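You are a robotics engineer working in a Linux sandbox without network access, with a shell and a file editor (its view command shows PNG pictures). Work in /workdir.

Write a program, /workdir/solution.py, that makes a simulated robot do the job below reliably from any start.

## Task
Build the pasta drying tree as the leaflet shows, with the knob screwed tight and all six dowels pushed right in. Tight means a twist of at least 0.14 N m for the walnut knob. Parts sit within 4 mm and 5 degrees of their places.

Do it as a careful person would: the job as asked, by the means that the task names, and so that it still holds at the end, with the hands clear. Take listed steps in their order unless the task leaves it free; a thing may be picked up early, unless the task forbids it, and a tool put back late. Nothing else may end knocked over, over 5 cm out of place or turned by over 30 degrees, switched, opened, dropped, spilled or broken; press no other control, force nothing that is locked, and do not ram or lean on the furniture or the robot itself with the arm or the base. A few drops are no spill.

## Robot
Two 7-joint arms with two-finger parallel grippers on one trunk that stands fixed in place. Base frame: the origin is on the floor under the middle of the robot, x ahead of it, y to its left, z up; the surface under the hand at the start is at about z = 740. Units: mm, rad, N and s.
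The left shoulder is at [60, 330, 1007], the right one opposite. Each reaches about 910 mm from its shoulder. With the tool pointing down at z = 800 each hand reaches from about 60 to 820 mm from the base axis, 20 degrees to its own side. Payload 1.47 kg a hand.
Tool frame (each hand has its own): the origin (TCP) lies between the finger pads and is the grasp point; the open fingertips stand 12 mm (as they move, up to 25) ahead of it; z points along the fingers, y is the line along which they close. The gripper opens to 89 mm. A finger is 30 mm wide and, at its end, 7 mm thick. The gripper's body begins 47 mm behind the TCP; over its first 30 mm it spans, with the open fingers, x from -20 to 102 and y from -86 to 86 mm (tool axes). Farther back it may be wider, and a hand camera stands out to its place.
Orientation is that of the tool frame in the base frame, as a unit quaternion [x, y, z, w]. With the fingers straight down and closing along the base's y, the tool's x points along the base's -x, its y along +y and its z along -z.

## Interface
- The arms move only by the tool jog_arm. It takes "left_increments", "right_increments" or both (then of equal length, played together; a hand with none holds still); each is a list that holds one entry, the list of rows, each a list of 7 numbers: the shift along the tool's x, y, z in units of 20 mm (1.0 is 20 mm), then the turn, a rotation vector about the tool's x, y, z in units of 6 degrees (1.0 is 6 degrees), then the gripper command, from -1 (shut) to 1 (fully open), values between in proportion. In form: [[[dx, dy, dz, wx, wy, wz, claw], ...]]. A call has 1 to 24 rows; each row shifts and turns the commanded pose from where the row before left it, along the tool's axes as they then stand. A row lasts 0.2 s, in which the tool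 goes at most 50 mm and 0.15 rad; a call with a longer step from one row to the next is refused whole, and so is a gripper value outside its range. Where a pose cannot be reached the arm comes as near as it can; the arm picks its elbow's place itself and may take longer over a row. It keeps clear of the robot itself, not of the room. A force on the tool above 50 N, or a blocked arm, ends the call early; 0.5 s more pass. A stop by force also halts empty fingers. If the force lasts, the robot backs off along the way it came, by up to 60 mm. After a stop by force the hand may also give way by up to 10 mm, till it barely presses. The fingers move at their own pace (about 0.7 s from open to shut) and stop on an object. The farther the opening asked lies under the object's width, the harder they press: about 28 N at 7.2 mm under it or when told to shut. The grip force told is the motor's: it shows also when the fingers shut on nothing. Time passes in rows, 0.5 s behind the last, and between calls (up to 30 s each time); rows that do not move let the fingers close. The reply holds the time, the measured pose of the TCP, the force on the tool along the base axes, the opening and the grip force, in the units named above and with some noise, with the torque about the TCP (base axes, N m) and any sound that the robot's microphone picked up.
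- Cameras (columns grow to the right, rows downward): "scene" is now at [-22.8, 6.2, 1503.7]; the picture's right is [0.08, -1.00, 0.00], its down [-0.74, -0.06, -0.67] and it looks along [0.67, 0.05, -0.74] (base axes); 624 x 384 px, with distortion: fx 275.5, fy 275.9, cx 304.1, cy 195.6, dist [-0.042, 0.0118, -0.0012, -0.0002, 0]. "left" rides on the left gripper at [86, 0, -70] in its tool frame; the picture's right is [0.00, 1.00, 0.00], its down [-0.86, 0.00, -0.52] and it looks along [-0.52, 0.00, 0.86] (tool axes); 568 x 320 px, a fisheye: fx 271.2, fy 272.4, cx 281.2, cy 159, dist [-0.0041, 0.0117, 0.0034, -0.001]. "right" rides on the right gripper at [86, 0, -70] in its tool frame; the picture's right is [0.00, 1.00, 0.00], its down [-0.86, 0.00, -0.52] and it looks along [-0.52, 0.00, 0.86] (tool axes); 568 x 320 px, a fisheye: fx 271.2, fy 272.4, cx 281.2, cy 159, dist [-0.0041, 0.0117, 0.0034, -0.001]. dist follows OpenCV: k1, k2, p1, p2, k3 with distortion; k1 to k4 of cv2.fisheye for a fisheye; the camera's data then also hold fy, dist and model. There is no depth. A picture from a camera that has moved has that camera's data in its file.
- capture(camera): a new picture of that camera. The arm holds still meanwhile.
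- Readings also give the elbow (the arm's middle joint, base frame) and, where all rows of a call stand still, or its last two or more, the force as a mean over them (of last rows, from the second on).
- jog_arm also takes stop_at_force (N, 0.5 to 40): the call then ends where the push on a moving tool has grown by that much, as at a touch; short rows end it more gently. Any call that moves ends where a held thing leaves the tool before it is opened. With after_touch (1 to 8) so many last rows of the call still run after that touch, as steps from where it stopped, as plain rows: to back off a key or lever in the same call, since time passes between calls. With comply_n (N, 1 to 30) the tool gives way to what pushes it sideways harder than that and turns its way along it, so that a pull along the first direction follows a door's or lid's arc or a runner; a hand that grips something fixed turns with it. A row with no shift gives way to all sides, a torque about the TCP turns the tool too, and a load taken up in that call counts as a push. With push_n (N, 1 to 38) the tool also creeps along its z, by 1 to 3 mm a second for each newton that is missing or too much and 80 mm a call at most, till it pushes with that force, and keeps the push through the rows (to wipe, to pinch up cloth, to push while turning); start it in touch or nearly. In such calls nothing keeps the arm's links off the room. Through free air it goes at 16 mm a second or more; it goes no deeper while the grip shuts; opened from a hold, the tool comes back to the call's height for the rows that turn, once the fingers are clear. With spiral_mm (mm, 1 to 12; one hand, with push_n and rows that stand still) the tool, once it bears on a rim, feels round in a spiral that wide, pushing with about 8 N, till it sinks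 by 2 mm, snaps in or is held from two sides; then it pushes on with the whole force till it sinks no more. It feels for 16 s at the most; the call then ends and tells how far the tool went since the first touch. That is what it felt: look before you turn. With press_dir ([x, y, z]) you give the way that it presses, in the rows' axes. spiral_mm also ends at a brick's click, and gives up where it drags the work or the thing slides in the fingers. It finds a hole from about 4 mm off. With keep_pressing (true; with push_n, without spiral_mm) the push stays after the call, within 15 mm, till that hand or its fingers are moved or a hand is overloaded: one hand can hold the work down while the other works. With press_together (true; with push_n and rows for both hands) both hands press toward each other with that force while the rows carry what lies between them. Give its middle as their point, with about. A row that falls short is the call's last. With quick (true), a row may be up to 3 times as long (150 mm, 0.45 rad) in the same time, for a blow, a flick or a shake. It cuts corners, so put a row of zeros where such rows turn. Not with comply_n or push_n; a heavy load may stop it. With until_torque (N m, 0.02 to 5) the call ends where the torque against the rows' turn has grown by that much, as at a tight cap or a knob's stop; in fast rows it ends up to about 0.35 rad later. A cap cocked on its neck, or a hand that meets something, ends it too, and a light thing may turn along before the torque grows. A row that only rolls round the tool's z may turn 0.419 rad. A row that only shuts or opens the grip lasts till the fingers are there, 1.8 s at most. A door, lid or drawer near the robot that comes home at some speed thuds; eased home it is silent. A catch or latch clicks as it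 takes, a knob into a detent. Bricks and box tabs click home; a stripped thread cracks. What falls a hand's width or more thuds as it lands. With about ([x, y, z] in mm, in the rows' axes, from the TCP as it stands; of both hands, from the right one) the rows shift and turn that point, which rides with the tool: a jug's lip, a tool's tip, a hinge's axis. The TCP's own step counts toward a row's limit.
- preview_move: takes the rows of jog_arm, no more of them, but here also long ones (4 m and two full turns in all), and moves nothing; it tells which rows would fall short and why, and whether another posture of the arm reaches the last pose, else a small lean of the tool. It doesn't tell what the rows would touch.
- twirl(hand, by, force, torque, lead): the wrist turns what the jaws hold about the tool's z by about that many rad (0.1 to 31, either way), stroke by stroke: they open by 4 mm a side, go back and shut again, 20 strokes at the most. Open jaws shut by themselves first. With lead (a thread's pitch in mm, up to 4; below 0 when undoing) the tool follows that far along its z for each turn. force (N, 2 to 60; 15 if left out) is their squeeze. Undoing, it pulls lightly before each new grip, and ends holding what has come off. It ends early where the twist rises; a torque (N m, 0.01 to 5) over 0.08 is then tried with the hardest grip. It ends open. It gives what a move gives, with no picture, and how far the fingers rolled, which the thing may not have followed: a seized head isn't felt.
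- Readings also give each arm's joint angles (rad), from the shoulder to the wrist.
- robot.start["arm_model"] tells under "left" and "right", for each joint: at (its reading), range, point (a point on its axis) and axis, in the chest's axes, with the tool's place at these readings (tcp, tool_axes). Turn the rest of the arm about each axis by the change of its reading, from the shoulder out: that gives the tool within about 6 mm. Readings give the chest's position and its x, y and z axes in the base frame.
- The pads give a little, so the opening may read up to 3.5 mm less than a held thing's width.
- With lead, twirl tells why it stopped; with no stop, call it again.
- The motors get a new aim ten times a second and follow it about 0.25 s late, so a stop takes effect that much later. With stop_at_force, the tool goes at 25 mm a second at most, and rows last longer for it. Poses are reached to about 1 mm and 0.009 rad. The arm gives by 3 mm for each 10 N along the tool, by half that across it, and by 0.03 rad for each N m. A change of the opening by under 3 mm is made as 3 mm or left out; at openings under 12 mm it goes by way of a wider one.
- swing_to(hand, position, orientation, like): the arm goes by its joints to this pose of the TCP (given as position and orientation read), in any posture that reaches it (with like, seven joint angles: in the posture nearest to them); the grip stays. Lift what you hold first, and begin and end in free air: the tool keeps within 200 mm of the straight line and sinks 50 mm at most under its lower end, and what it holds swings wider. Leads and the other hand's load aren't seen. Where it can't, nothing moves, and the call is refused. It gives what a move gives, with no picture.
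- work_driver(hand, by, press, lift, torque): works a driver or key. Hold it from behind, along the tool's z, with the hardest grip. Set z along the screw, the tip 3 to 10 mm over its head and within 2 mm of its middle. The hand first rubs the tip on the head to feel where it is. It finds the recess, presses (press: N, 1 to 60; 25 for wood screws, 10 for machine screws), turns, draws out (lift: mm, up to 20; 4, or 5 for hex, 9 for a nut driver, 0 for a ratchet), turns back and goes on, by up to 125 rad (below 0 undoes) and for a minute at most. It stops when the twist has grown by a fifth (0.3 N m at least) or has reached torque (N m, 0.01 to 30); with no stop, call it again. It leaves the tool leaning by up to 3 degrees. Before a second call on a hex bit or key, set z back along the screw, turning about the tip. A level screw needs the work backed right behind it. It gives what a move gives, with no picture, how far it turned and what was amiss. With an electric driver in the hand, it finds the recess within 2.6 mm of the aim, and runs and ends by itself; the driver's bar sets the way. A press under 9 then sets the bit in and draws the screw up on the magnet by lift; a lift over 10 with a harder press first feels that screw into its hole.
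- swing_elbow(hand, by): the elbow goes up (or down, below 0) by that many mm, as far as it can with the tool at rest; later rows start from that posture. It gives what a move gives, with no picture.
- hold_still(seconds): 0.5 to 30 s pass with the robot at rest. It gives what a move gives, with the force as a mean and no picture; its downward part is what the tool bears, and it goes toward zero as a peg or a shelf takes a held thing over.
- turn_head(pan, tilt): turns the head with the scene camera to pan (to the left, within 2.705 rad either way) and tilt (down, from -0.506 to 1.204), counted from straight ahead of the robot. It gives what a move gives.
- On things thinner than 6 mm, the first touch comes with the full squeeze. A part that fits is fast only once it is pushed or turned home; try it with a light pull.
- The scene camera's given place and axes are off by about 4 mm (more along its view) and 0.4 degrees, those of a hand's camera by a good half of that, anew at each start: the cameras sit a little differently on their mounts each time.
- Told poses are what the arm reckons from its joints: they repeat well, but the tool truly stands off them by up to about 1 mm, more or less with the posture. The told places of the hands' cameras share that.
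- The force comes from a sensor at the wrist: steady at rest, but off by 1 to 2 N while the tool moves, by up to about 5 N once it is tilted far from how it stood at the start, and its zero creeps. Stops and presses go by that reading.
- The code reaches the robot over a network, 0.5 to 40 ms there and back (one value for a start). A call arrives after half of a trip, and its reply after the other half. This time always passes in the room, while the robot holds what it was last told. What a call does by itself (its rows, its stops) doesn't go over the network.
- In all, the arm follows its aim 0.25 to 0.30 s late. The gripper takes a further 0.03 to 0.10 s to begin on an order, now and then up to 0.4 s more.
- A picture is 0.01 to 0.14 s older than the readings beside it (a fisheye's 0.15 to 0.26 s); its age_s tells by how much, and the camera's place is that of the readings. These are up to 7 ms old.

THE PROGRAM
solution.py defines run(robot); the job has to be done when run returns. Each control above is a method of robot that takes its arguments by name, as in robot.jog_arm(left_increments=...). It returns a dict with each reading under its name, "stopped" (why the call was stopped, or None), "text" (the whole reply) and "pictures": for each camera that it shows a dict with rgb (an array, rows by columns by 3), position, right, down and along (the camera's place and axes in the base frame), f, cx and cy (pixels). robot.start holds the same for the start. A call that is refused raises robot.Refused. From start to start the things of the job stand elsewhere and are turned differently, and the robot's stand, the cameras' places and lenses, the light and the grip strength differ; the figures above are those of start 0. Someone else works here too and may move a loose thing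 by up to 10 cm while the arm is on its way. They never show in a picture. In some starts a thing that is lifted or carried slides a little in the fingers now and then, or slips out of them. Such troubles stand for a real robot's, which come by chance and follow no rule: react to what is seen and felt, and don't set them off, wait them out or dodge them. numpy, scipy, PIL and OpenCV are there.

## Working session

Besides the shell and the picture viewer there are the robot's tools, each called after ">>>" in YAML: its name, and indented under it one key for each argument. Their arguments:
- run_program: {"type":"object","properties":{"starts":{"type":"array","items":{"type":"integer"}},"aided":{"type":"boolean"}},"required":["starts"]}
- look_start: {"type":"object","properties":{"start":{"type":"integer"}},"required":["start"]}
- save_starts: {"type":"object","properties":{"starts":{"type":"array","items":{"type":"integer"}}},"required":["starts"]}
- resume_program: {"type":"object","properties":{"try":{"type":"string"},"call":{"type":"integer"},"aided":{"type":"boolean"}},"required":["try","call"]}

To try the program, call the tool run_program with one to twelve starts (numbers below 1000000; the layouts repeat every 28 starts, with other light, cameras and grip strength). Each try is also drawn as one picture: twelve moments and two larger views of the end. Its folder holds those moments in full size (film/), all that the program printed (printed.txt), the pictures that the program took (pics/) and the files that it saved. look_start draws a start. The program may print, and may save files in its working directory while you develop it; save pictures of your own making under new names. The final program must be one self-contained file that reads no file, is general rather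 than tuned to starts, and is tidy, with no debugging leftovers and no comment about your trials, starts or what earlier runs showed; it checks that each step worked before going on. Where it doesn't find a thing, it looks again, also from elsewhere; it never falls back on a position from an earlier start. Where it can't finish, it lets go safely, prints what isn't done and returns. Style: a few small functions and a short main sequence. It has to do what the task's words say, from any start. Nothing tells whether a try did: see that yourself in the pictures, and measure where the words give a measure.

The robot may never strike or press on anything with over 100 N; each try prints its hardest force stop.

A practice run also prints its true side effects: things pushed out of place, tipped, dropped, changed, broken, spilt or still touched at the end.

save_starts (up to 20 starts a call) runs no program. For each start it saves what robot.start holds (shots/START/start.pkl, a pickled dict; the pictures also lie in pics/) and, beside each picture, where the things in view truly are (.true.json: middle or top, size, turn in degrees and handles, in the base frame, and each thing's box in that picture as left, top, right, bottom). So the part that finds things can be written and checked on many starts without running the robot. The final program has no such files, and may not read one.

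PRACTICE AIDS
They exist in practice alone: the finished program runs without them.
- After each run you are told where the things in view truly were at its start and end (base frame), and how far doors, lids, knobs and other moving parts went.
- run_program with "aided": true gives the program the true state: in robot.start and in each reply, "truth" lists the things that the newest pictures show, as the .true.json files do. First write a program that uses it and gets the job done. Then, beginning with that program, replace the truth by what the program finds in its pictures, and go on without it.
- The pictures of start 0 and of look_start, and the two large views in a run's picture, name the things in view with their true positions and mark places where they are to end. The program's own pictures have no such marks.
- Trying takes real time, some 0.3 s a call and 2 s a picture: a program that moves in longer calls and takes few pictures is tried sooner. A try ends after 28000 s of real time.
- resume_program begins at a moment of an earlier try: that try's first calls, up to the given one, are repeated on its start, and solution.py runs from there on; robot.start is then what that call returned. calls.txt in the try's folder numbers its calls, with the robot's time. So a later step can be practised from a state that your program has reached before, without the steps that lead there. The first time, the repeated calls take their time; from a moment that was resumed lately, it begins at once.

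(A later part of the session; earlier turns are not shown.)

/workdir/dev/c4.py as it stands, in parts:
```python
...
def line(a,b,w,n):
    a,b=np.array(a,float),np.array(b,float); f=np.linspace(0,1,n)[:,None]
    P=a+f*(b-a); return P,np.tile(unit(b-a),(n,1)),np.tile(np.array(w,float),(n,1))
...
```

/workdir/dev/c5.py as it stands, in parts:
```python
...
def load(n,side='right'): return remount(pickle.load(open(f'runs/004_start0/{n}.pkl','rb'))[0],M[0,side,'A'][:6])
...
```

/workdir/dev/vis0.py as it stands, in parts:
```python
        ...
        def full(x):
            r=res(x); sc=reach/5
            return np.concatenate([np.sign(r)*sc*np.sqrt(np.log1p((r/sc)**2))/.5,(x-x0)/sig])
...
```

View /workdir/start0/pics/000_scene.png

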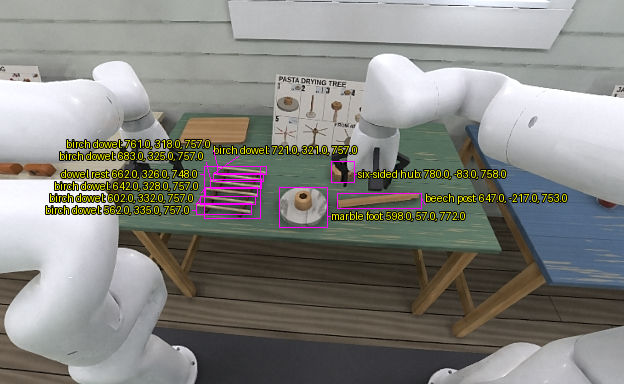

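```bash
cd /workdir && cat dev/lay.py && python dev/lay.py | head -60; ls runs/004_start0 runs/005_start0 runs/005_start0/pics; python -c "
import pickle
s=pickle.load(open('shots/0/start.pkl','rb'))
print(s.keys()); print(s['arm_model']); print(s['text'])"
```

```text
import json,glob,pickle
import numpy as np
for s in range(28):
    d=pickle.load(open(f'shots/{s}/start.pkl','rb'))
    th={}
    dw=[]
    for c in ['scene','left','right']:
        for t in json.load(open(f'shots/{s}/pics/000_{c}.true.json'))['things']:
            if 'dowel' in t['name'] and 'rest' not in t['name']:
                if t['centre'] not in [x['centre'] for x in dw]: dw.append(t)
            else: th[t['name']]=t
    print(s,'L',d['left_position'],'R',d['right_position'],d['head pan, tilt'], d['chest position'])
    for n,t in th.items(): print('    ',n,t['centre'],t['size'],t['yaw'],t['tilt'])
    print('     dowels',len(dw),[(t['centre'],t['yaw']) for t in dw[:1]], dw[0]['size'])
0 L [493.0, 433.6, 994.5] R [450.8, -104.7, 1036.3] [0.077, 0.841] [0.1, -0.0, 1007.0]
     marble foot [598.0, 57.0, 772.0] [170.0, 170.0, 64.0] -100.0 0
     beech post [647.0, -217.0, 753.0] [26.0, 30.0, 316.0] 102.0 90
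     six-sided hub [780.0, -83.0, 758.0] [80.0, 92.0, 36.0] 51.0 0
     walnut knob [734.0, -250.0, 758.0] [34.0, 34.0, 36.0] -46.0 0
     dowel rest [662.0, 326.0, 748.0] [138.0, 236.0, 17.0] -95.0 0
     dowels 6 [([562.0, 335.0, 757.0], -5.0)] [10.0, 10.0, 200.0]
1 L [322.0, 632.9, 1087.4] R [433.2, -163.1, 1033.0] [-0.112, 0.846] [-0.0, -0.2, 1007.1]
     marble foot [739.0, -99.0, 772.0] [170.0, 170.0, 64.0] -106.0 0
     beech post [605.0, -378.0, 753.0] [26.0, 30.0, 316.0] 99.0 90
     six-sided hub [538.0, -117.0, 758.0] [80.0, 92.0, 36.0] 71.0 0
     walnut knob [687.0, -361.0, 758.0] [34.0, 34.0, 36.0] -29.0 0
     dowels 6 [([569.0, 215.0, 757.0], 18.0)] [10.0, 10.0, 200.0]
2 L [404.4, 224.4, 1066.2] R [559.6, -221.1, 992.0] [-0.185, 0.942] [-0.1, 0.0, 1006.9]
     marble foot [627.0, -56.0, 772.0] [170.0, 170.0, 64.0] -87.0 0
     beech post [610.0, -445.0, 753.0] [26.0, 30.0, 316.0] 108.0 90
     six-sided hub [760.0, -340.0, 758.0] [80.0, 92.0, 36.0] 20.0 0
     walnut knob [748.0, -191.0, 758.0] [34.0, 34.0, 36.0] 55.0 0
     dowel rest [598.0, 191.0, 748.0] [138.0, 236.0, 17.0] -79.0 0
     dowels 6 [([499.0, 172.0, 757.0], 11.0)] [10.0, 10.0, 200.0]
3 L [437.8, 151.0, 1032.1] R [419.7, -194.3, 1085.8] [-0.222, 0.869] [-0.1, -0.1, 1007.0]
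     marble foot [626.0, -81.0, 772.0] [170.0, 170.0, 64.0] 169.0 0
     beech post [596.0, -411.0, 753.0] [26.0, 30.0, 316.0] 73.0 90
     six-sided hub [736.0, -305.0, 758.0] [80.0, 92.0, 36.0] -71.0 0
     walnut knob [695.0, -418.0, 758.0] [34.0, 34.0, 36.0] -162.0 0
     dowel rest [643.0, 173.0, 748.0] [138.0, 236.0, 17.0] -101.0 0
     dowels 6 [([544.0, 193.0, 757.0], -11.0)] [10.0, 10.0, 200.0]
4 L [418.9, 196.6, 1061.2] R [451.7, -102.0, 992.3] [-0.159, 0.906] [0.1, -0.1, 1006.9]
     marble foot [590.0, -36.0, 772.0] [170.0, 170.0, 64.0] 173.0 0
     beech post [438.0, -254.0, 753.0] [26.0, 30.0, 316.0] 87.0 90
     six-sided hub [601.0, -215.0, 758.0] [80.0, 92.0, 36.0] -16.0 0
     walnut knob [726.0, -320.0, 758.0] [34.0, 34.0, 36.0] 82.0 0
     dowel rest [615.0, 223.0, 748.0] [138.0, 236.0, 17.0] -110.0 0
     dowels 6 [([520.0, 258.0, 757.0], -20.0)] [10.0, 10.0, 200.0]
5 L [409.3, 215.5, 1098.3] R [450.7, -106.5, 1025.5] [-0.016, 0.85] [-0.2, -0.1, 1007.0]
     marble foot [673.0, -29.0, 772.0] [170.0, 170.0, 64.0] 128.0 0
     beech post [501.0, -276.0, 753.0] [26.0, 30.0, 316.0] 84.0 90
     six-sided hub [668.0, -355.0, 758.0] [80.0, 92.0, 36.0] 6.0 0
     walnut knob [770.0, -211.0, 758.0] [34.0, 34.0, 36.0] 47.0 0
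     dowel rest [638.0, 258.0, 748.0] [138.0, 236.0, 17.0] -75.0 0
     dowels 6 [([541.0, 233.0, 757.0], 15.0)] [10.0, 10.0, 200.0]
6 L [460.4, 365.6, 1017.8] R [386.4, -64.0, 1079.2] [-0.01, 0.899] [0.2, -0.2, 1007.0]
     marble foot [607.0, -19.0, 772.0] [170.0, 170.0, 64.0] 12.0 0
     beech post [441.0, -352.0, 753.0] [26.0, 30.0, 316.0] 89.0 90
     six-sided hub [681.0, -181.0, 758.0] [80.0, 92.0, 36.0] 93.0 0
     walnut knob [710.0, -279.0, 758.0] [34.0, 34.0, 36.0] -157.0 0
     dowel rest [537.0, 283.0, 748.0] [138.0, 236.0, 17.0] -100.0 0
     dowels 6 [([438.0, 300.0, 757.0], -10.0)] [10.0, 10.0, 200.0]
7 L [392.2, 369.3, 1098.2] R [462.3, -3.1, 1025.7] [0.232, 0.934] [0.1, 0.0, 1006.9]
     marble foot [688.0, 64.0, 772.0] [170.0, 170.0, 64.0] 154.0 0
     beech post [420.0, -115.0, 753.0] [26.0, 30.0, 316.0] 89.0 90
     six-sided hub [469.0, 153.0, 758.0] [80.0, 92.0, 36.0] -175.0 0
     walnut knob [622.0, -250.0, 758.0] [34.0, 34.0, 36.0] 87.0 0
     dowel rest [655.0, 375.0, 748.0] [138.0, 236.0, 17.0] -120.0 0
     dowels 6 [([568.0, 425.0, 757.0], -30.0)] [10.0, 10.0, 200.0]
8 L [279.3, 665.2, 1019.4] R [456.9, -74.9, 1032.2] [0.075, 0.876] [0.0, -0.0, 1007.0]
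     marble foot [604.0, 85.0, 772.0] [170.0, 170.0, 64.0] -55.0 0
     beech post [498.0, -207.0, 753.0] [26.0, 30.0, 316.0] 80.0 90
     six-sided hub [654.0, -344.0, 758.0] [80.0, 92.0, 36.0] 112.0 0
     walnut knob [708.0, -247.0, 758.0] [34.0, 34.0, 36.0] -85.0 0
runs/004_start0:
calls.txt
dowel_end.pkl
dowel_end2.pkl
dowels.pkl
film
film.png
foot_side.pkl
foot_top.pkl
hub_side.pkl
hub_top.pkl
knob_side.pkl
knob_top.pkl
pics
post_bottom.pkl
post_tip.pkl
post_tip_end.pkl
printed.txt
solution.py

runs/005_start0:
calls.txt
film
film.png
log.pkl
pics
printed.txt
solution.py

runs/005_start0/pics:
000_left.json
000_left.png
000_right.json
000_right.png
000_scene.json
000_scene.png
006_left.json
006_left.png
011_right.json
011_right.png
013_right.json
013_right.png
016_right.json
016_right.png
021_right.json
021_right.png
025_right.json
025_right.png
028_right.json
028_right.png
032_right.json
032_right.png
035_right.json
035_right.png
037_right.json
037_right.png
043_right.json
043_right.png
055_right.json
055_right.png
059_left.json
059_left.png
062_left.json
062_left.png
067_left.json
067_left.png
070_left.json
070_left.png
074_left.json
074_left.png
077_left.json
077_left.png
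081_left.json
081_left.png
dict_keys(['stopped', 'text', 'clock', 'left_position', 'left_orientation', 'left_wrist_force', 'left_moment', 'left_gripper_width', 'left_gripper_force', 'left_joint angles', 'left_elbow', 'right_position', 'right_orientation', 'right_wrist_force', 'right_moment', 'right_gripper_width', 'right_gripper_force', 'right_joint angles', 'right_elbow', 'chest position', 'chest axes', 'head pan, tilt', 'pictures', 'arm_model'])
{'left': {'at': [-1.49418, -0.27053, 1.15611, 2.0628, 0.26546, 1.20236, 2.692], 'range': [[-3.05433, 3.05433], [-2.02458, 2.05949], [-3.05433, 3.05433], [-0.05236, 3.15905], [-3.05433, 3.05433], [-1.65806, 3.10669], [-3.05433, 3.05433]], 'point': [[60.0, 330.0, 0.0], [60.0, 330.0, 0.0], [54.0, 251.9, 282.3], [103.5, 268.6, 288.0], [424.3, 400.9, 234.4], [424.3, 400.9, 234.4], [492.8, 433.9, 137.4]], 'axis': [[0.0, 0.0, -1.0], [-0.9971, 0.0765, 0.0], [0.0204, 0.2664, -0.9636], [-0.3343, 0.9102, 0.2445], [-0.8402, -0.4054, 0.3603], [-0.4346, 0.9006, -0.0001], [0.0, 0.0001, 1.0]], 'slides': [False, False, False, False, False, False, False], 'tcp': [492.8, 433.9, -12.4], 'tool_axes': [[-1.0, 0.0, 0.0], [0.0, 1.0, -0.0001], [0.0, -0.0001, -1.0]]}, 'right': {'at': [0.53791, -0.09495, -0.01414, 1.94639, -0.00157, 1.28997, -2.61782], 'range': [[-3.05433, 3.05433], [-2.02458, 2.05949], [-3.05433, 3.05433], [-0.05236, 3.15905], [-3.05433, 3.05433], [-1.65806, 3.10669], [-3.05433, 3.05433]], 'point': [[60.0, -330.0, 0.0], [60.0, -330.0, 0.0], [36.1, -344.2, 291.7], [81.4, -318.1, 296.7], [384.9, -142.7, 276.2], [384.9, -142.7, 276.2], [450.8, -104.7, 179.2]], 'axis': [[0.0, 0.0, 1.0], [-0.5123, 0.8588, 0.0], [-0.0814, -0.0486, 0.9955], [-0.5002, 0.8659, 0.0013], [0.8318, 0.481, -0.277], [-0.5006, 0.8657, -0.0002], [0.0003, -0.0001, -1.0]],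 'slides': [False, False, False, False, False, False, False], 'tcp': [450.8, -104.7, 29.4], 'tool_axes': [[-1.0, -0.0005, -0.0003], [-0.0005, 1.0, -0.0001], [0.0003, -0.0001, -1.0]]}}
clock: 0.0
left_position: [493.0, 433.6, 994.5]
left_orientation: [0.0, 1.0, 0.0, 0.0]
left_wrist_force: [0.0, 0.0, 0.0]
left_moment: [0.0, 0.0, 0.0]
left_gripper_width: 88.8
left_gripper_force: 0.1
left_joint angles: [-1.494, -0.271, 1.155, 2.063, 0.265, 1.203, 2.691]
left_elbow: [104.1, 269.1, 1295.0]
right_position: [450.8, -104.7, 1036.3]
right_orientation: [0.0, 1.0, 0.0, 0.0]
right_wrist_force: [0.0, 0.0, 0.0]
right_moment: [0.0, 0.0, 0.0]
right_gripper_width: 88.8
right_gripper_force: 0.0
right_joint angles: [0.538, -0.094, -0.014, 1.946, -0.002, 1.29, -2.618]
right_elbow: [81.0, -318.3, 1304.1]
chest position: [0.1, -0.0, 1007.0]
chest axes: [[1.0, -0.0002, 0.0], [0.0002, 1.0, 0.0], [0.0, 0.0, 1.0]]
head pan, tilt: [0.077, 0.841]
```

```bash
cd /workdir && cat > dev/lay2.py <<'EOF'
import json,pickle,numpy as np,cv2
def things(s):
    th={};dw=[]
    for c in ['scene','left','right']:
        for t in json.load(open(f'shots/{s}/pics/000_{c}.true.json'))['things']:
            if t['name']=='birch dowel':
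                if t['centre'] not in [x['centre'] for x in dw]: dw.append(t)
            else: th[t['name']]=t
    return th,dw
if __name__=='__main__':
    tiles=[]
    for s in range(28):
        th,dw=things(s); im=np.full((260,420,3),255,np.uint8)
        P=lambda x,y:(int(210-y*0.3),int(330-x*0.3))
        for x in range(300,1100,100): cv2.line(im,P(x,-700),P(x,700),(235,235,235)); cv2.putText(im,str(x),P(x,690),0,0.3,(0,0,0))
        for y in range(-600,700,200): cv2.line(im,P(200,y),P(1100,y),(235,235,235))
        for n,t in th.items():
            x,y,_=t['centre']; a=np.radians(t['yaw'])
            if n=='marble foot': cv2.circle(im,P(x,y),25,(90,90,90),1)
            elif n=='six-sided hub': cv2.circle(im,P(x,y),13,(0,128,255),-1)
            elif n=='walnut knob': cv2.circle(im,P(x,y),5,(0,0,128),-1)
            elif n=='beech post': cv2.line(im,P(x-158*np.cos(a),y-158*np.sin(a)),P(x+158*np.cos(a),y+158*np.sin(a)),(0,128,255),8)
            elif 'rest' not in n: cv2.putText(im,n,P(x,y),0,0.3,(255,0,0))
        for t in dw:
            x,y,_=t['centre']; a=np.radians(t['yaw']+90)
            cv2.line(im,P(x-100*np.cos(a),y-100*np.sin(a)),P(x+100*np.cos(a),y+100*np.sin(a)),(0,160,0),2)
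        cv2.putText(im,str(s),(380,20),0,0.6,(0,0,0)); cv2.rectangle(im,(0,0),(419,259),(0,0,0))
        tiles.append(im)
    cv2.imwrite('dev/a.png',np.vstack([np.hstack(tiles[i:i+4]) for i in range(0,28,4)]))
EOF
python dev/lay2.py; python - <<'EOF'
import pickle,cv2,numpy as np
ims=[]
for n in ['foot_top','foot_side','hub_top','hub_side','knob_side','post_tip','post_bottom','dowel_end']:
    p=pickle.load(open(f'/workdir/runs/004_start0/{n}.pkl','rb'))[0]
    ims.append(cv2.resize(p['rgb'][...,::-1],None,fx=1.5,fy=1.5,interpolation=cv2.INTER_CUBIC))
cv2.imwrite('/workdir/dev/b.png',np.vstack([np.hstack(ims[i:i+2]) for i in range(0,8,2)]))
EOF
```

```text
(no output)
```

View /workdir/dev/a.png

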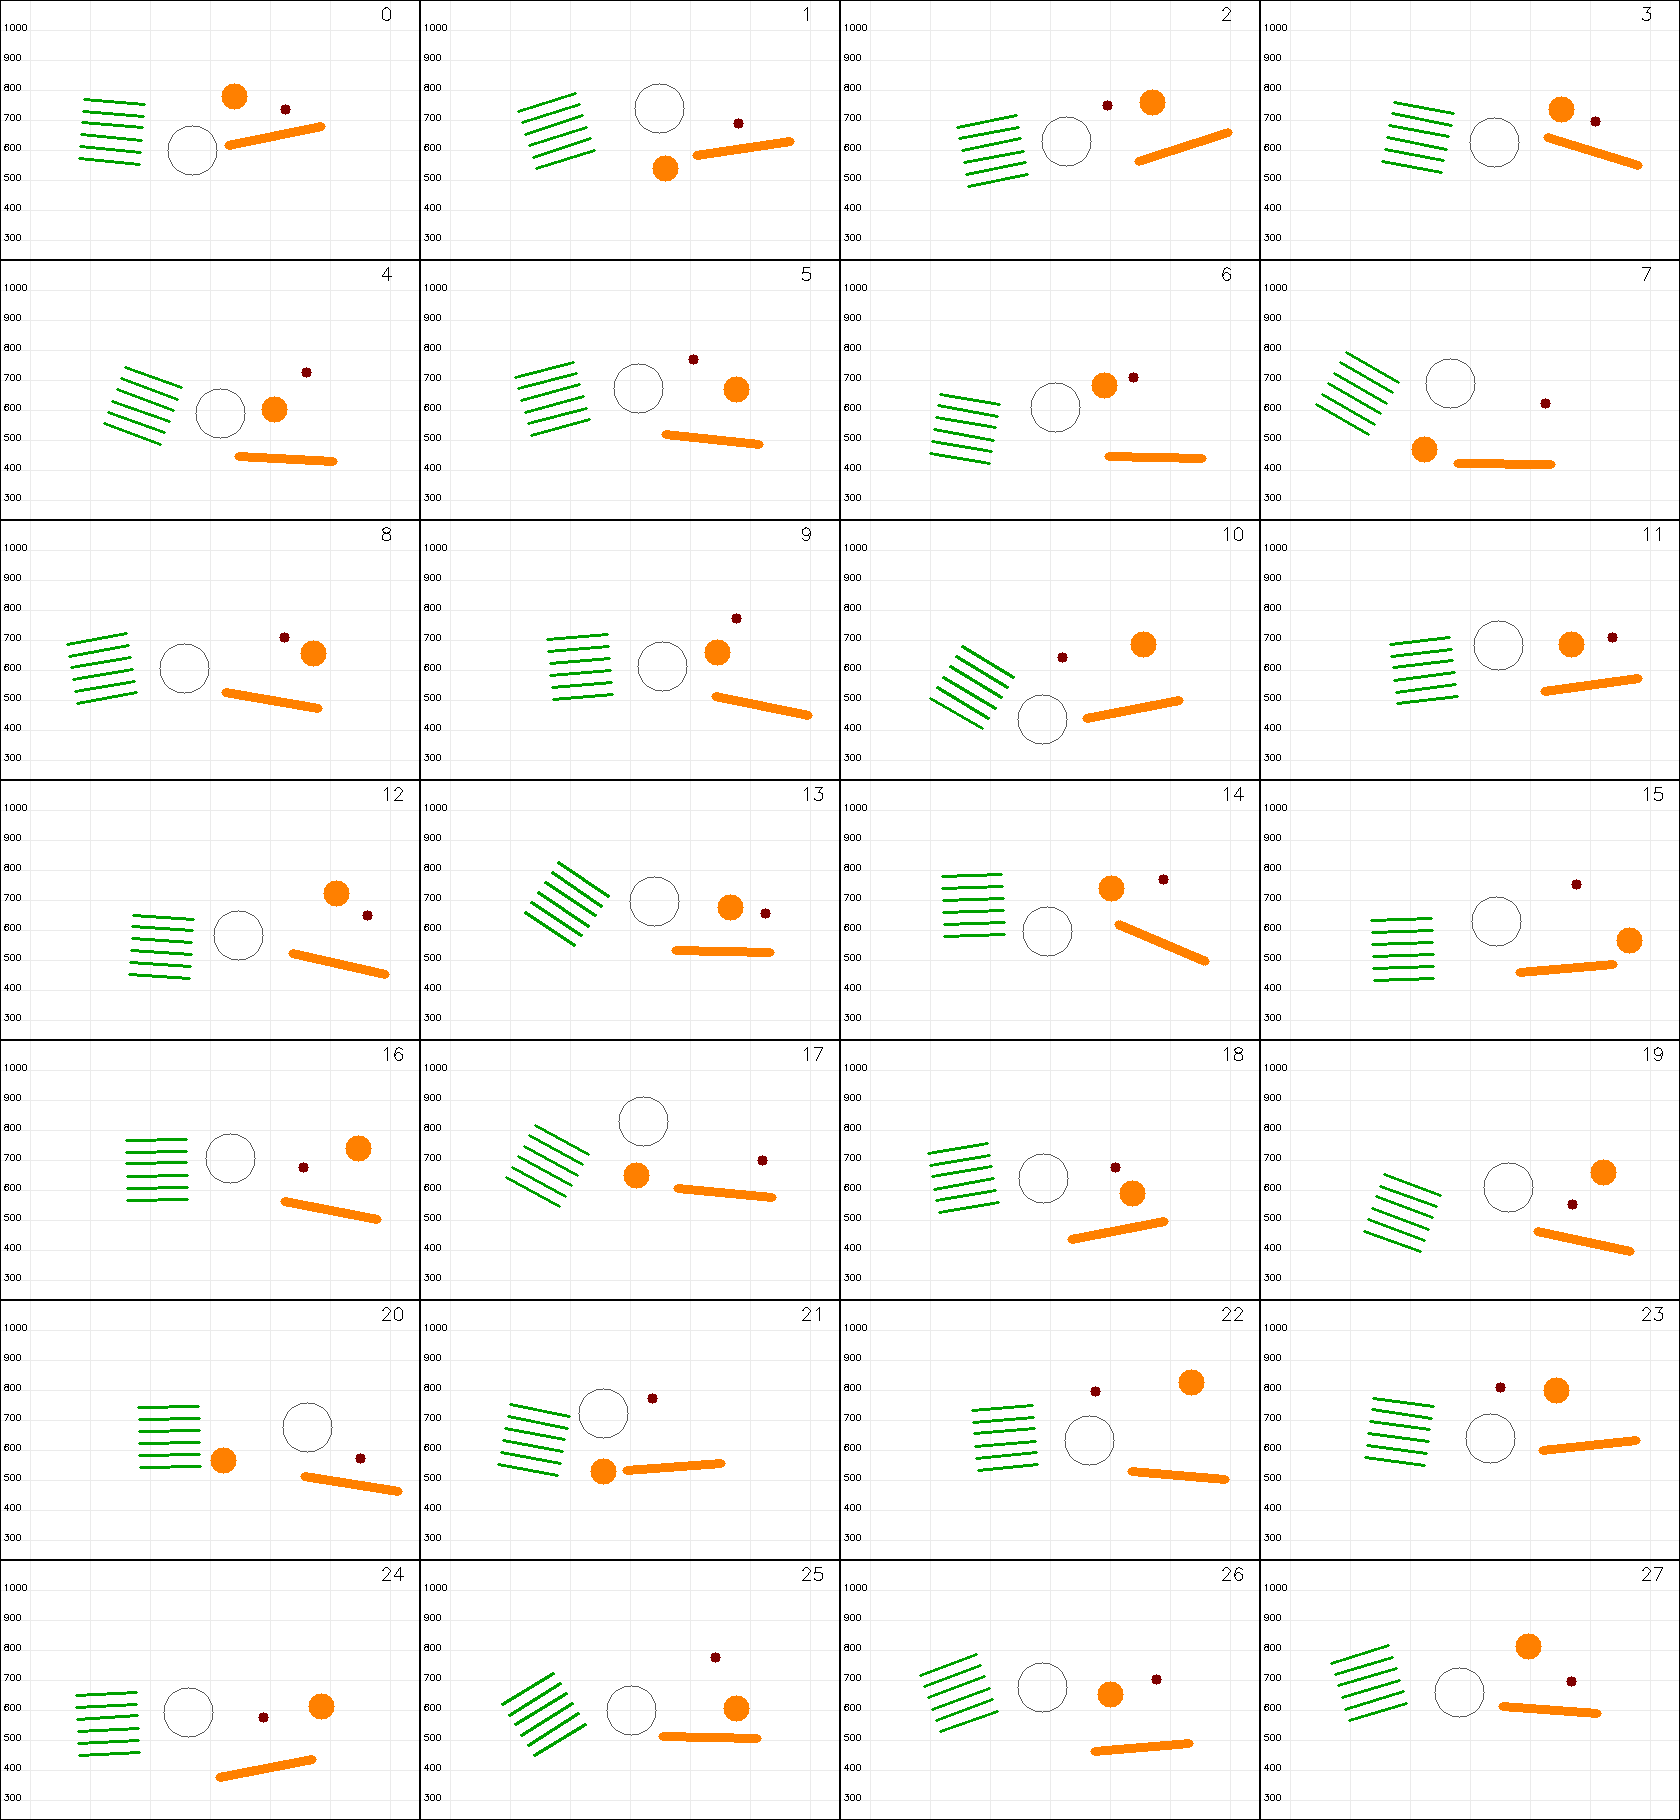

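View /workdir/dev/b.png

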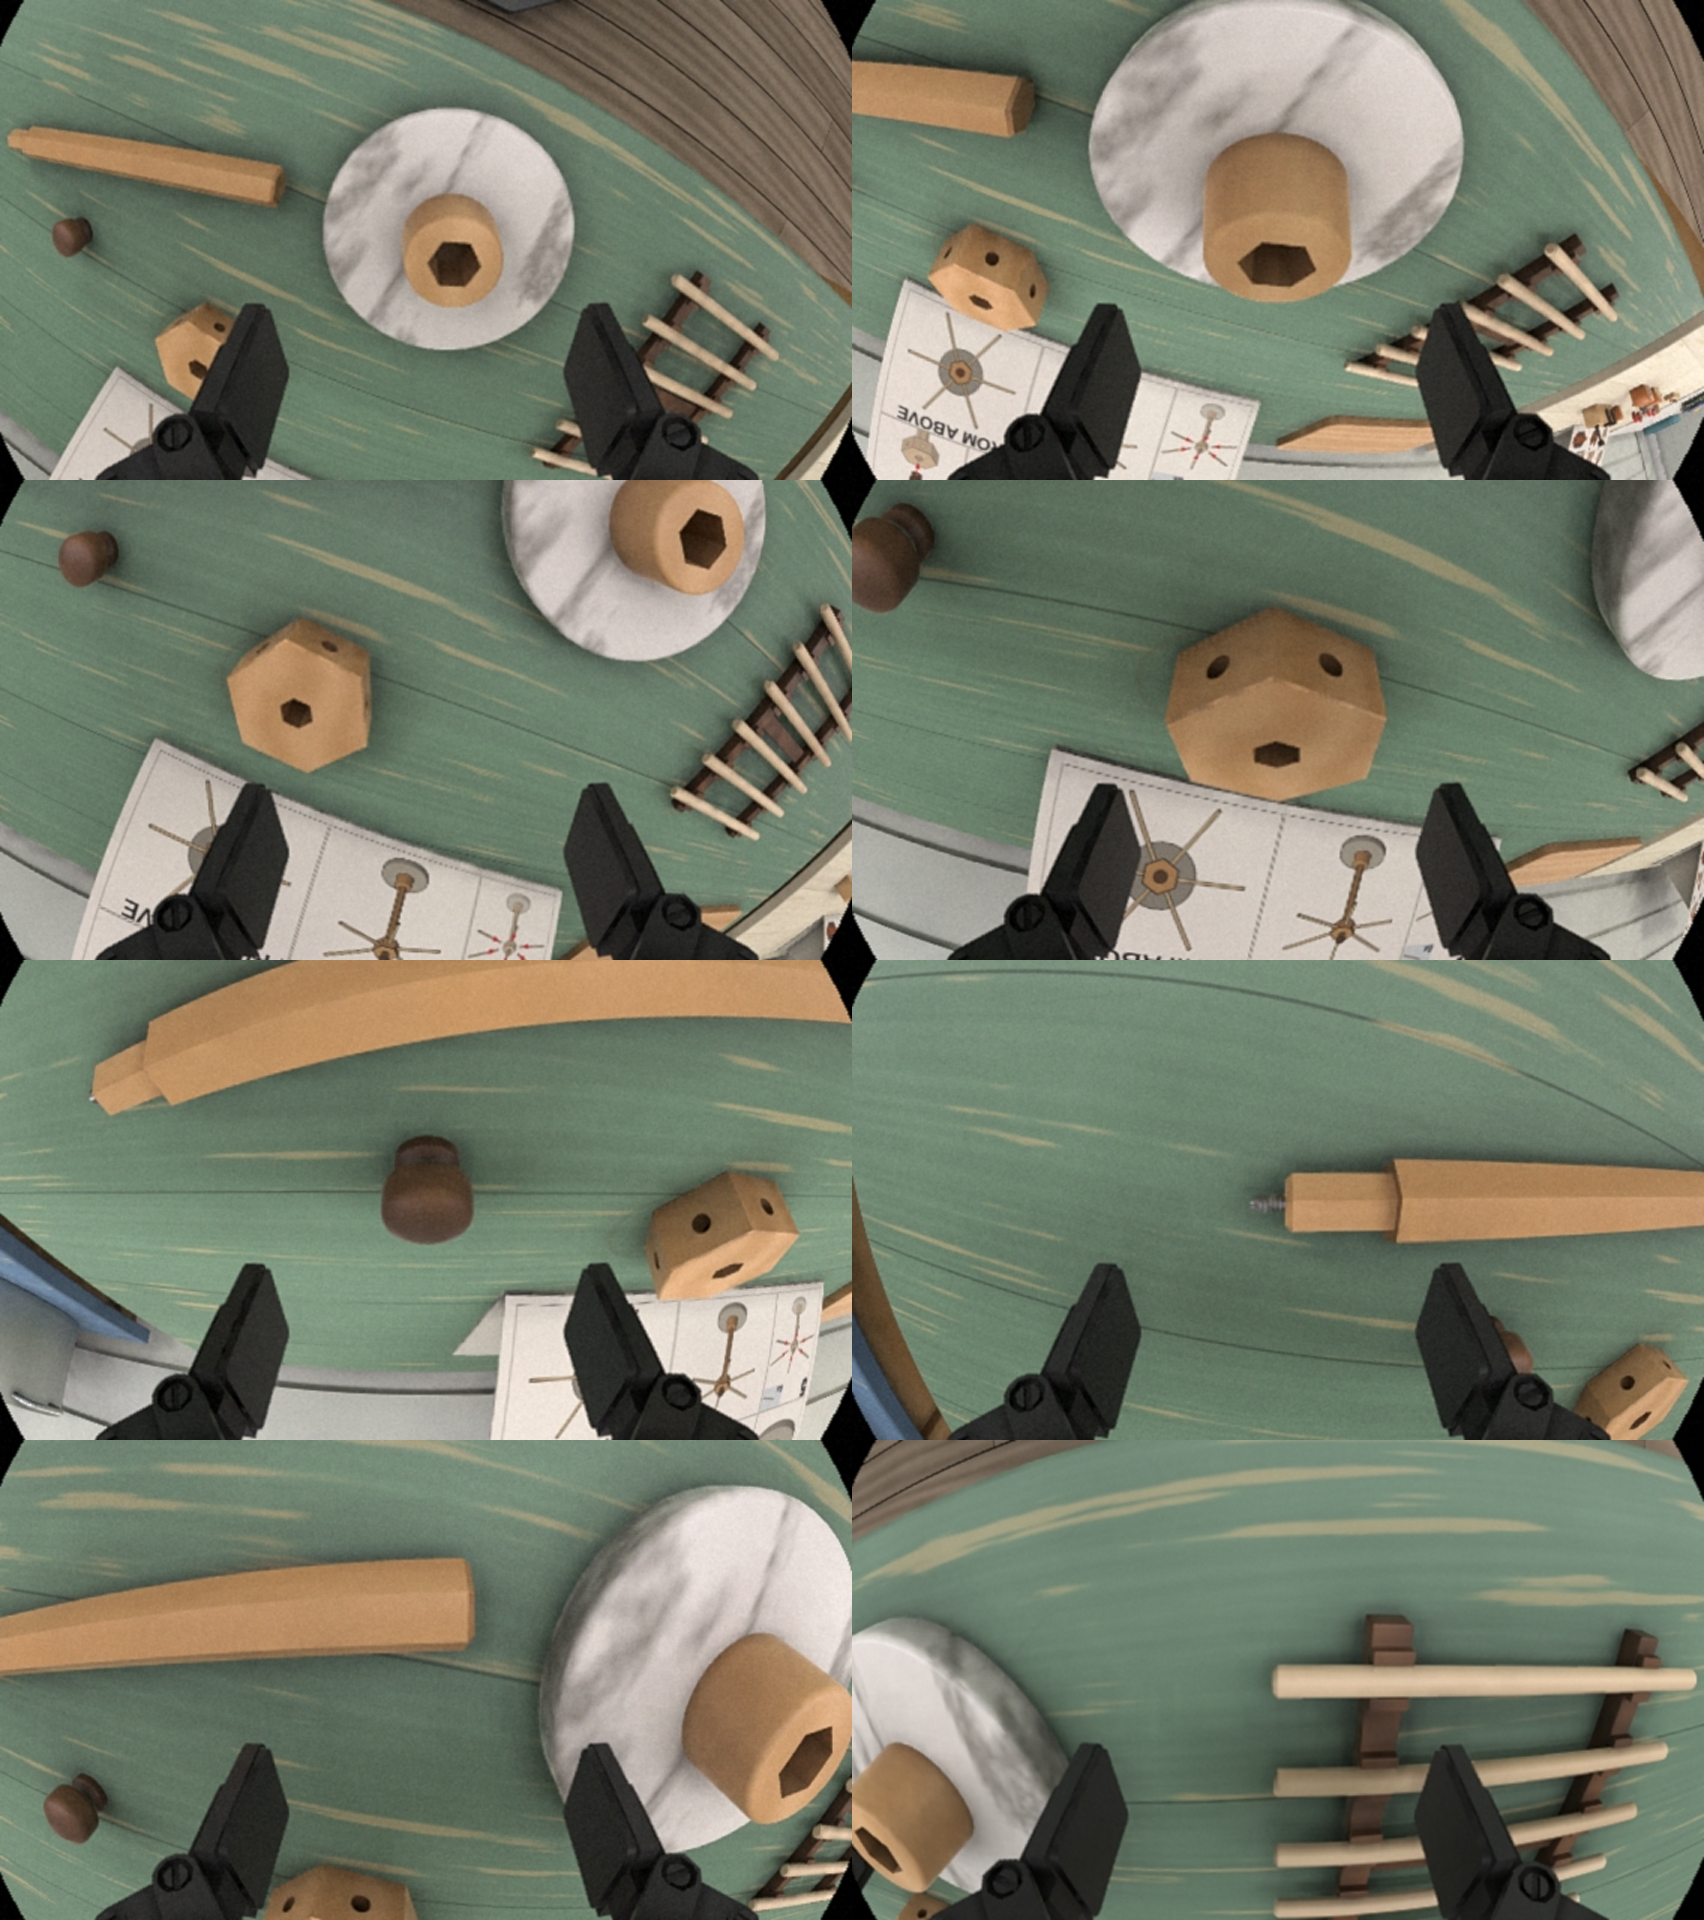

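```bash
cd /workdir && python - <<'EOF'
import pickle,cv2,numpy as np
ims=[]
for n in ['dowels','dowel_end2']:
    p=pickle.load(open(f'/workdir/runs/004_start0/{n}.pkl','rb'))[0]
    print(n,p['position'],p['along'])
    ims.append(cv2.resize(p['rgb'][...,::-1],None,fx=2.5,fy=2.5,interpolation=cv2.INTER_CUBIC))
cv2.imwrite('/workdir/dev/b.png',np.vstack(ims))
EOF
cat dev/e3.py; cat runs/005_start0/printed.txt | head -70
```

```text
dowels [458.8 344.1 925.3] [ 0.6357 -0.063  -0.7694]
dowel_end2 [514.6 440.5 873.9] [ 0.4173 -0.0356 -0.9081]
def run(robot):
    st={'r':robot.start}
    R=Arm(robot,'right',st); L=Arm(robot,'left',st)
    for A in (R,L): A.ch=Chain(robot.start,A.side)
    log=[]
    def sw(A,p,Q):
        q,e=A.ch.ik(np.array(p,float),Q,[0,0,0,1.5,0,.6,0]); q=q[0]
        q0=np.array(st['r'][A.side+'_joint angles'])
        print('plan',q.round(3),e.round(2))
        n=int(np.ceil(np.abs(q-q0).max()/1.0))
        for i in range(1,n+1):
            qi=q0+(q-q0)*i/n; t,Qi,_,_=A.ch.fk(qi)
            t0=st['r']['clock']
            try: r=A.swing(t[0] if i<n else np.array(p,float),Qi[0] if i<n else Q,qi)
            except robot.Refused as ex: print('refused',ex); return
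            print('   want',qi.round(3),'dt',round(r['clock']-t0,2),r['stopped'], 'fkerr',(A.ch.fk(r[A.side+'_joint angles'])[0][0]-A.p).round(1))
    def shot(A):
        pic=A.cap(); r=st['r']
        print('  cam in tool',(A.R.T@(pic['position']-A.p)).round(2), r[A.side+'_orientation'])
        log.append((A.side,pic,{k:v for k,v in r.items() if k!='pictures'}))
    sw(L,[450,450,1050],aim(0,30)); print(st['r']['text']); shot(L)
    sw(R,[550,-250,1050],aim(0,30)); shot(R)
    for az,tilt,d in [(30,30,100),(60,30,100),(0,30,100),(30,50,80),(30,15,130),(90,20,120),(30,30,40)]:
        Q=aim(az,tilt); cam=np.array([598,57,804.])-Q@CAMR[:,2]*(d+110)
        sw(R,cam-Q@CAM,Q); shot(R)
    Q=aim(30,30); R.go([598,57,860],Q); shot(R)
    R.go([598,57,790],Q,step=15); r=R.grip(0); print(r['right_wrist_force'])
    r=R.go([598,57,800],Q,step=2); r=robot.hold_still(seconds=1); print(r['text']); st['r']=r; shot(R)
    r=R.go([598,57,790],Q,step=2); print(r['right_wrist_force'])
    for k in range(4):
        r=R.go([598-8*(k+1),57-10*(k+1),790],Q,step=5); print(r['right_wrist_force'],r['right_moment'])
    r=R.go([560,10,790],aim(-20,30),step=5,turn=0.06); print(r['right_wrist_force'],r['right_moment'])
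    R.grip(89); R.go(R.p-R.R[:,2]*100); shot(R)
    R.go([450,-300,1000])
    for az,tilt,d in [(-30,30,100),(-60,30,100),(0,30,100),(-30,50,80),(-30,15,130),(-90,20,120),(-30,30,40)]:
        Q=aim(az,tilt); cam=np.array([560,10,804.])-Q@CAMR[:,2]*(d+110)
        sw(L,cam-Q@CAM,Q); shot(L)
    pickle.dump(log,open('log.pkl','wb'))
plan [-0.223 -0.61  -0.129  2.536  0.148  0.721 -0.434] [0.]
left swing [ 481.4  447.1 1011.4] err [ 0.5 -0.2  0.6] q [-1.229, -0.372, 0.876, 2.175, 0.264, 1.093, 1.887]
   want [-1.176 -0.356  0.834  2.181  0.236  1.083  1.91 ] dt 1.6 None fkerr [ 0.   0.1 -0.2]
left swing [ 469.5  454.6 1035.1] err [-0.   0.3  0.1] q [-0.833, -0.431, 0.492, 2.297, 0.188, 0.962, 1.143]
   want [-0.858 -0.44   0.513  2.3    0.206  0.962  1.128] dt 1.6 None fkerr [ 0.3  0.1 -0.2]
left swing [ 458.   456.3 1051.7] err [-0.1 -0.2 -0. ] q [-0.548, -0.529, 0.199, 2.421, 0.185, 0.838, 0.337]
   want [-0.54  -0.525  0.192  2.418  0.177  0.842  0.347] dt 1.7 None fkerr [ 0.2 -0.2  0.3]
left swing [ 450.  450. 1050.] err [-0.4  0.4  0.3] q [-0.232, -0.611, -0.122, 2.538, 0.155, 0.721, -0.442]
   want [-0.223 -0.61  -0.129  2.536  0.148  0.721 -0.434] dt 1.6 None fkerr [-0.  -0.1 -0.5]
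clock: 6.5
left_position: [449.6, 450.4, 1050.3]
left_orientation: [0.966, -0.001, 0.26, -0.001]
left_wrist_force: [-0.1, 0.0, 0.1]
left_moment: [0.0, 0.0, 0.0]
left_gripper_width: 88.8
left_gripper_force: 0.1
left_joint angles: [-0.232, -0.611, -0.122, 2.538, 0.155, 0.721, -0.442]
left_elbow: [-64.0, 307.0, 1276.9]
right_position: [450.8, -104.7, 1036.3]
right_orientation: [0.0, 1.0, 0.0, 0.0]
right_wrist_force: [-0.3, 0.0, -0.2]
right_moment: [0.0, -0.04, 0.0]
right_gripper_width: 88.8
right_gripper_force: 0.0
right_joint angles: [0.538, -0.096, -0.014, 1.946, -0.002, 1.29, -2.618]
right_elbow: [81.0, -318.3, 1304.1]
chest position: [0.1, -0.0, 1007.0]
chest axes: [[1.0, 0.0, 0.0], [0.0, 1.0, 0.0], [0.0, 0.0, 1.0]]
head pan, tilt: [0.077, 0.841]
  cam in tool [ 84.33   0.29 -69.8 ] [0.966, -0.001, 0.26, -0.001]
plan [ 0.12  -0.293  0.064  2.302 -0.128  0.62   0.271] [0.]
right swing [ 495.  -149.2 1036.1] err [ 0.  -0.2 -0.7] q [0.421, -0.157, -0.009, 2.059, -0.051, 1.073, -1.648]
   want [ 0.399 -0.162  0.012  2.065 -0.044  1.067 -1.655] dt 1.8 None fkerr [ 0.5 -0.4  0.5]
right swing [ 528.5 -198.7 1040.7] err [ 0.2  0.1 -0.5] q [0.271, -0.225, 0.028, 2.183, -0.089, 0.841, -0.686]
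   want [ 0.259 -0.227  0.038  2.184 -0.086  0.843 -0.692] dt 1.9 None fkerr [0.3 0.6 0.1]
right swing [ 550. -250. 1050.] err [-0.4 -0.4  0.4] q [0.073, -0.295, 0.108, 2.302, -0.11, 0.621, 0.26]
   want [ 0.12  -0.293  0.064  2.302 -0.128  0.62   0.271] dt 1.8 None fkerr [ 0.2 -0.1  0. ]
  cam in tool [ 85.97  -0.24 -70.44] [0.966, 0.0, 0.259, 0.002]
plan [ 0.545  0.312  0.084  2.026 -0.256  0.291  0.321] [0.]
right swing [567.4  39.3 910.3] err [-0.2 -0.  -1. ] q [0.538, 0.314, 0.091, 2.025, -0.274, 0.295, 0.337]
   want [ 0.545  0.312  0.084  2.026 -0.256  0.291  0.321] dt 1.5 None fkerr [-0.1 -0.2 -0. ]
  cam in tool [ 85.63  -0.47 -70.48] [0.934, 0.249, 0.25, -0.065]
plan [ 0.366  0.346  0.216  1.95   0.422  0.419 -0.844] [0.]
right swing [576.   28.1 907.8] err [0.1 0.1 0.5] q [0.443, 0.332, 0.162, 1.984, 0.073, 0.361, -0.25]
   want [ 0.452  0.33   0.153  1.988  0.074  0.357 -0.254] dt 1.4 None fkerr [ 0.4 -0.  -0.5]
right swing [580.3  26.4 910.3] err [-0.  -0.  -0.3] q [0.354, 0.349, 0.227, 1.948, 0.421, 0.422, -0.848]
   want [ 0.366  0.346  0.216  1.95   0.422  0.419 -0.844] dt 1.4 None fkerr [ 0.2 -0.2 -0.5]
  cam in tool [ 86.01  -0.27 -70.56] [0.835, 0.485, 0.223, -0.131]
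plan [ 0.69   0.382  0.042  1.849 -0.654  0.606  1.214] [0.]
right swing [564.9  42.  902.9] err [-0.3 -0.3 -0.2] q [0.457, 0.358, 0.175, 1.922, 0.061, 0.473, -0.162]
   want [ 0.466  0.36   0.165  1.915  0.063  0.483 -0.161] dt 1.6 None fkerr [-0.1  0.4  0. ]
right swing [558.6  50.2 901.4] err [ 0.2 -0.1  0.2] q [0.576, 0.372, 0.105, 1.88, -0.291, 0.546, 0.518]
   want [ 0.578  0.371  0.103  1.882 -0.296  0.544  0.527] dt 1.5 None fkerr [ 0.   0.  -0.4]
right swing [562.7  57.  910.3] err [-0.1  0.4  0.3] q [0.698, 0.382, 0.033, 1.845, -0.641, 0.607, 1.204]
   want [ 0.69   0.382  0.042  1.849 -0.654  0.606  1.214] dt 1.5 None fkerr [0.5 0.2 0.8]
  cam in tool [ 85.92  -0.43 -70.76] [0.966, -0.001, 0.257, 0.0]
plan [ 0.698  0.394  0.059  2.334  0.415 -0.485 -0.241] [0.]
right swing [521.9 104.3 876.2] err [ 0.1 -0.5  0.1] q [0.702, 0.387, 0.04, 2.091, -0.122, 0.059, 0.489]
   want [ 0.698  0.388  0.046  2.09  -0.113  0.061  0.481] dt 1.6 None fkerr [0.2 0.  0.3]
right swing [543.3  25.4 872.9] err [-0.5 -0.3  0.3] q [0.682, 0.394, 0.079, 2.335, 0.428, -0.49, -0.257]
   want [ 0.698  0.394  0.059  2.334  0.415 -0.485 -0.241] dt 1.5 None fkerr [0.1 0.2 0.1]
  cam in tool [ 85.03   0.84 -70.11] [0.875, 0.236, 0.409, -0.109]
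plan [ 0.552  0.494  0.1    1.521 -0.099  0.87   0.164] [0.]
right swing [570.6  97.6 892.7] err [-0.4  0.7  0.4] q [0.621, 0.443, 0.086, 1.927, 0.15, 0.192, -0.028]
   want [ 0.617  0.444  0.089  1.928  0.165  0.19  -0.046] dt 1.6 None fkerr [-0.1  0.2  0.4]
right swing [599.5  57.9 944.7] err [-0.9  0.  -0.1] q [0.55, 0.492, 0.103, 1.527, -0.099, 0.866, 0.164]
   want [ 0.552  0.494  0.1    1.521 -0.099  0.87   0.164] dt 1.5 None fkerr [-0.2  0.3 -0.7]
  cam in tool [ 85.93  -0.23 -71.14] [0.958, 0.257, 0.127, -0.035]
plan [ 0.387  0.537  0.173  1.482  0.259  0.966 -1.173] [0.]
right swing [597.8  49.2 935.8] err [ 0.5  0.2 -0. ] q [0.452, 0.515, 0.159, 1.506, 0.066, 0.911, -0.501]
```

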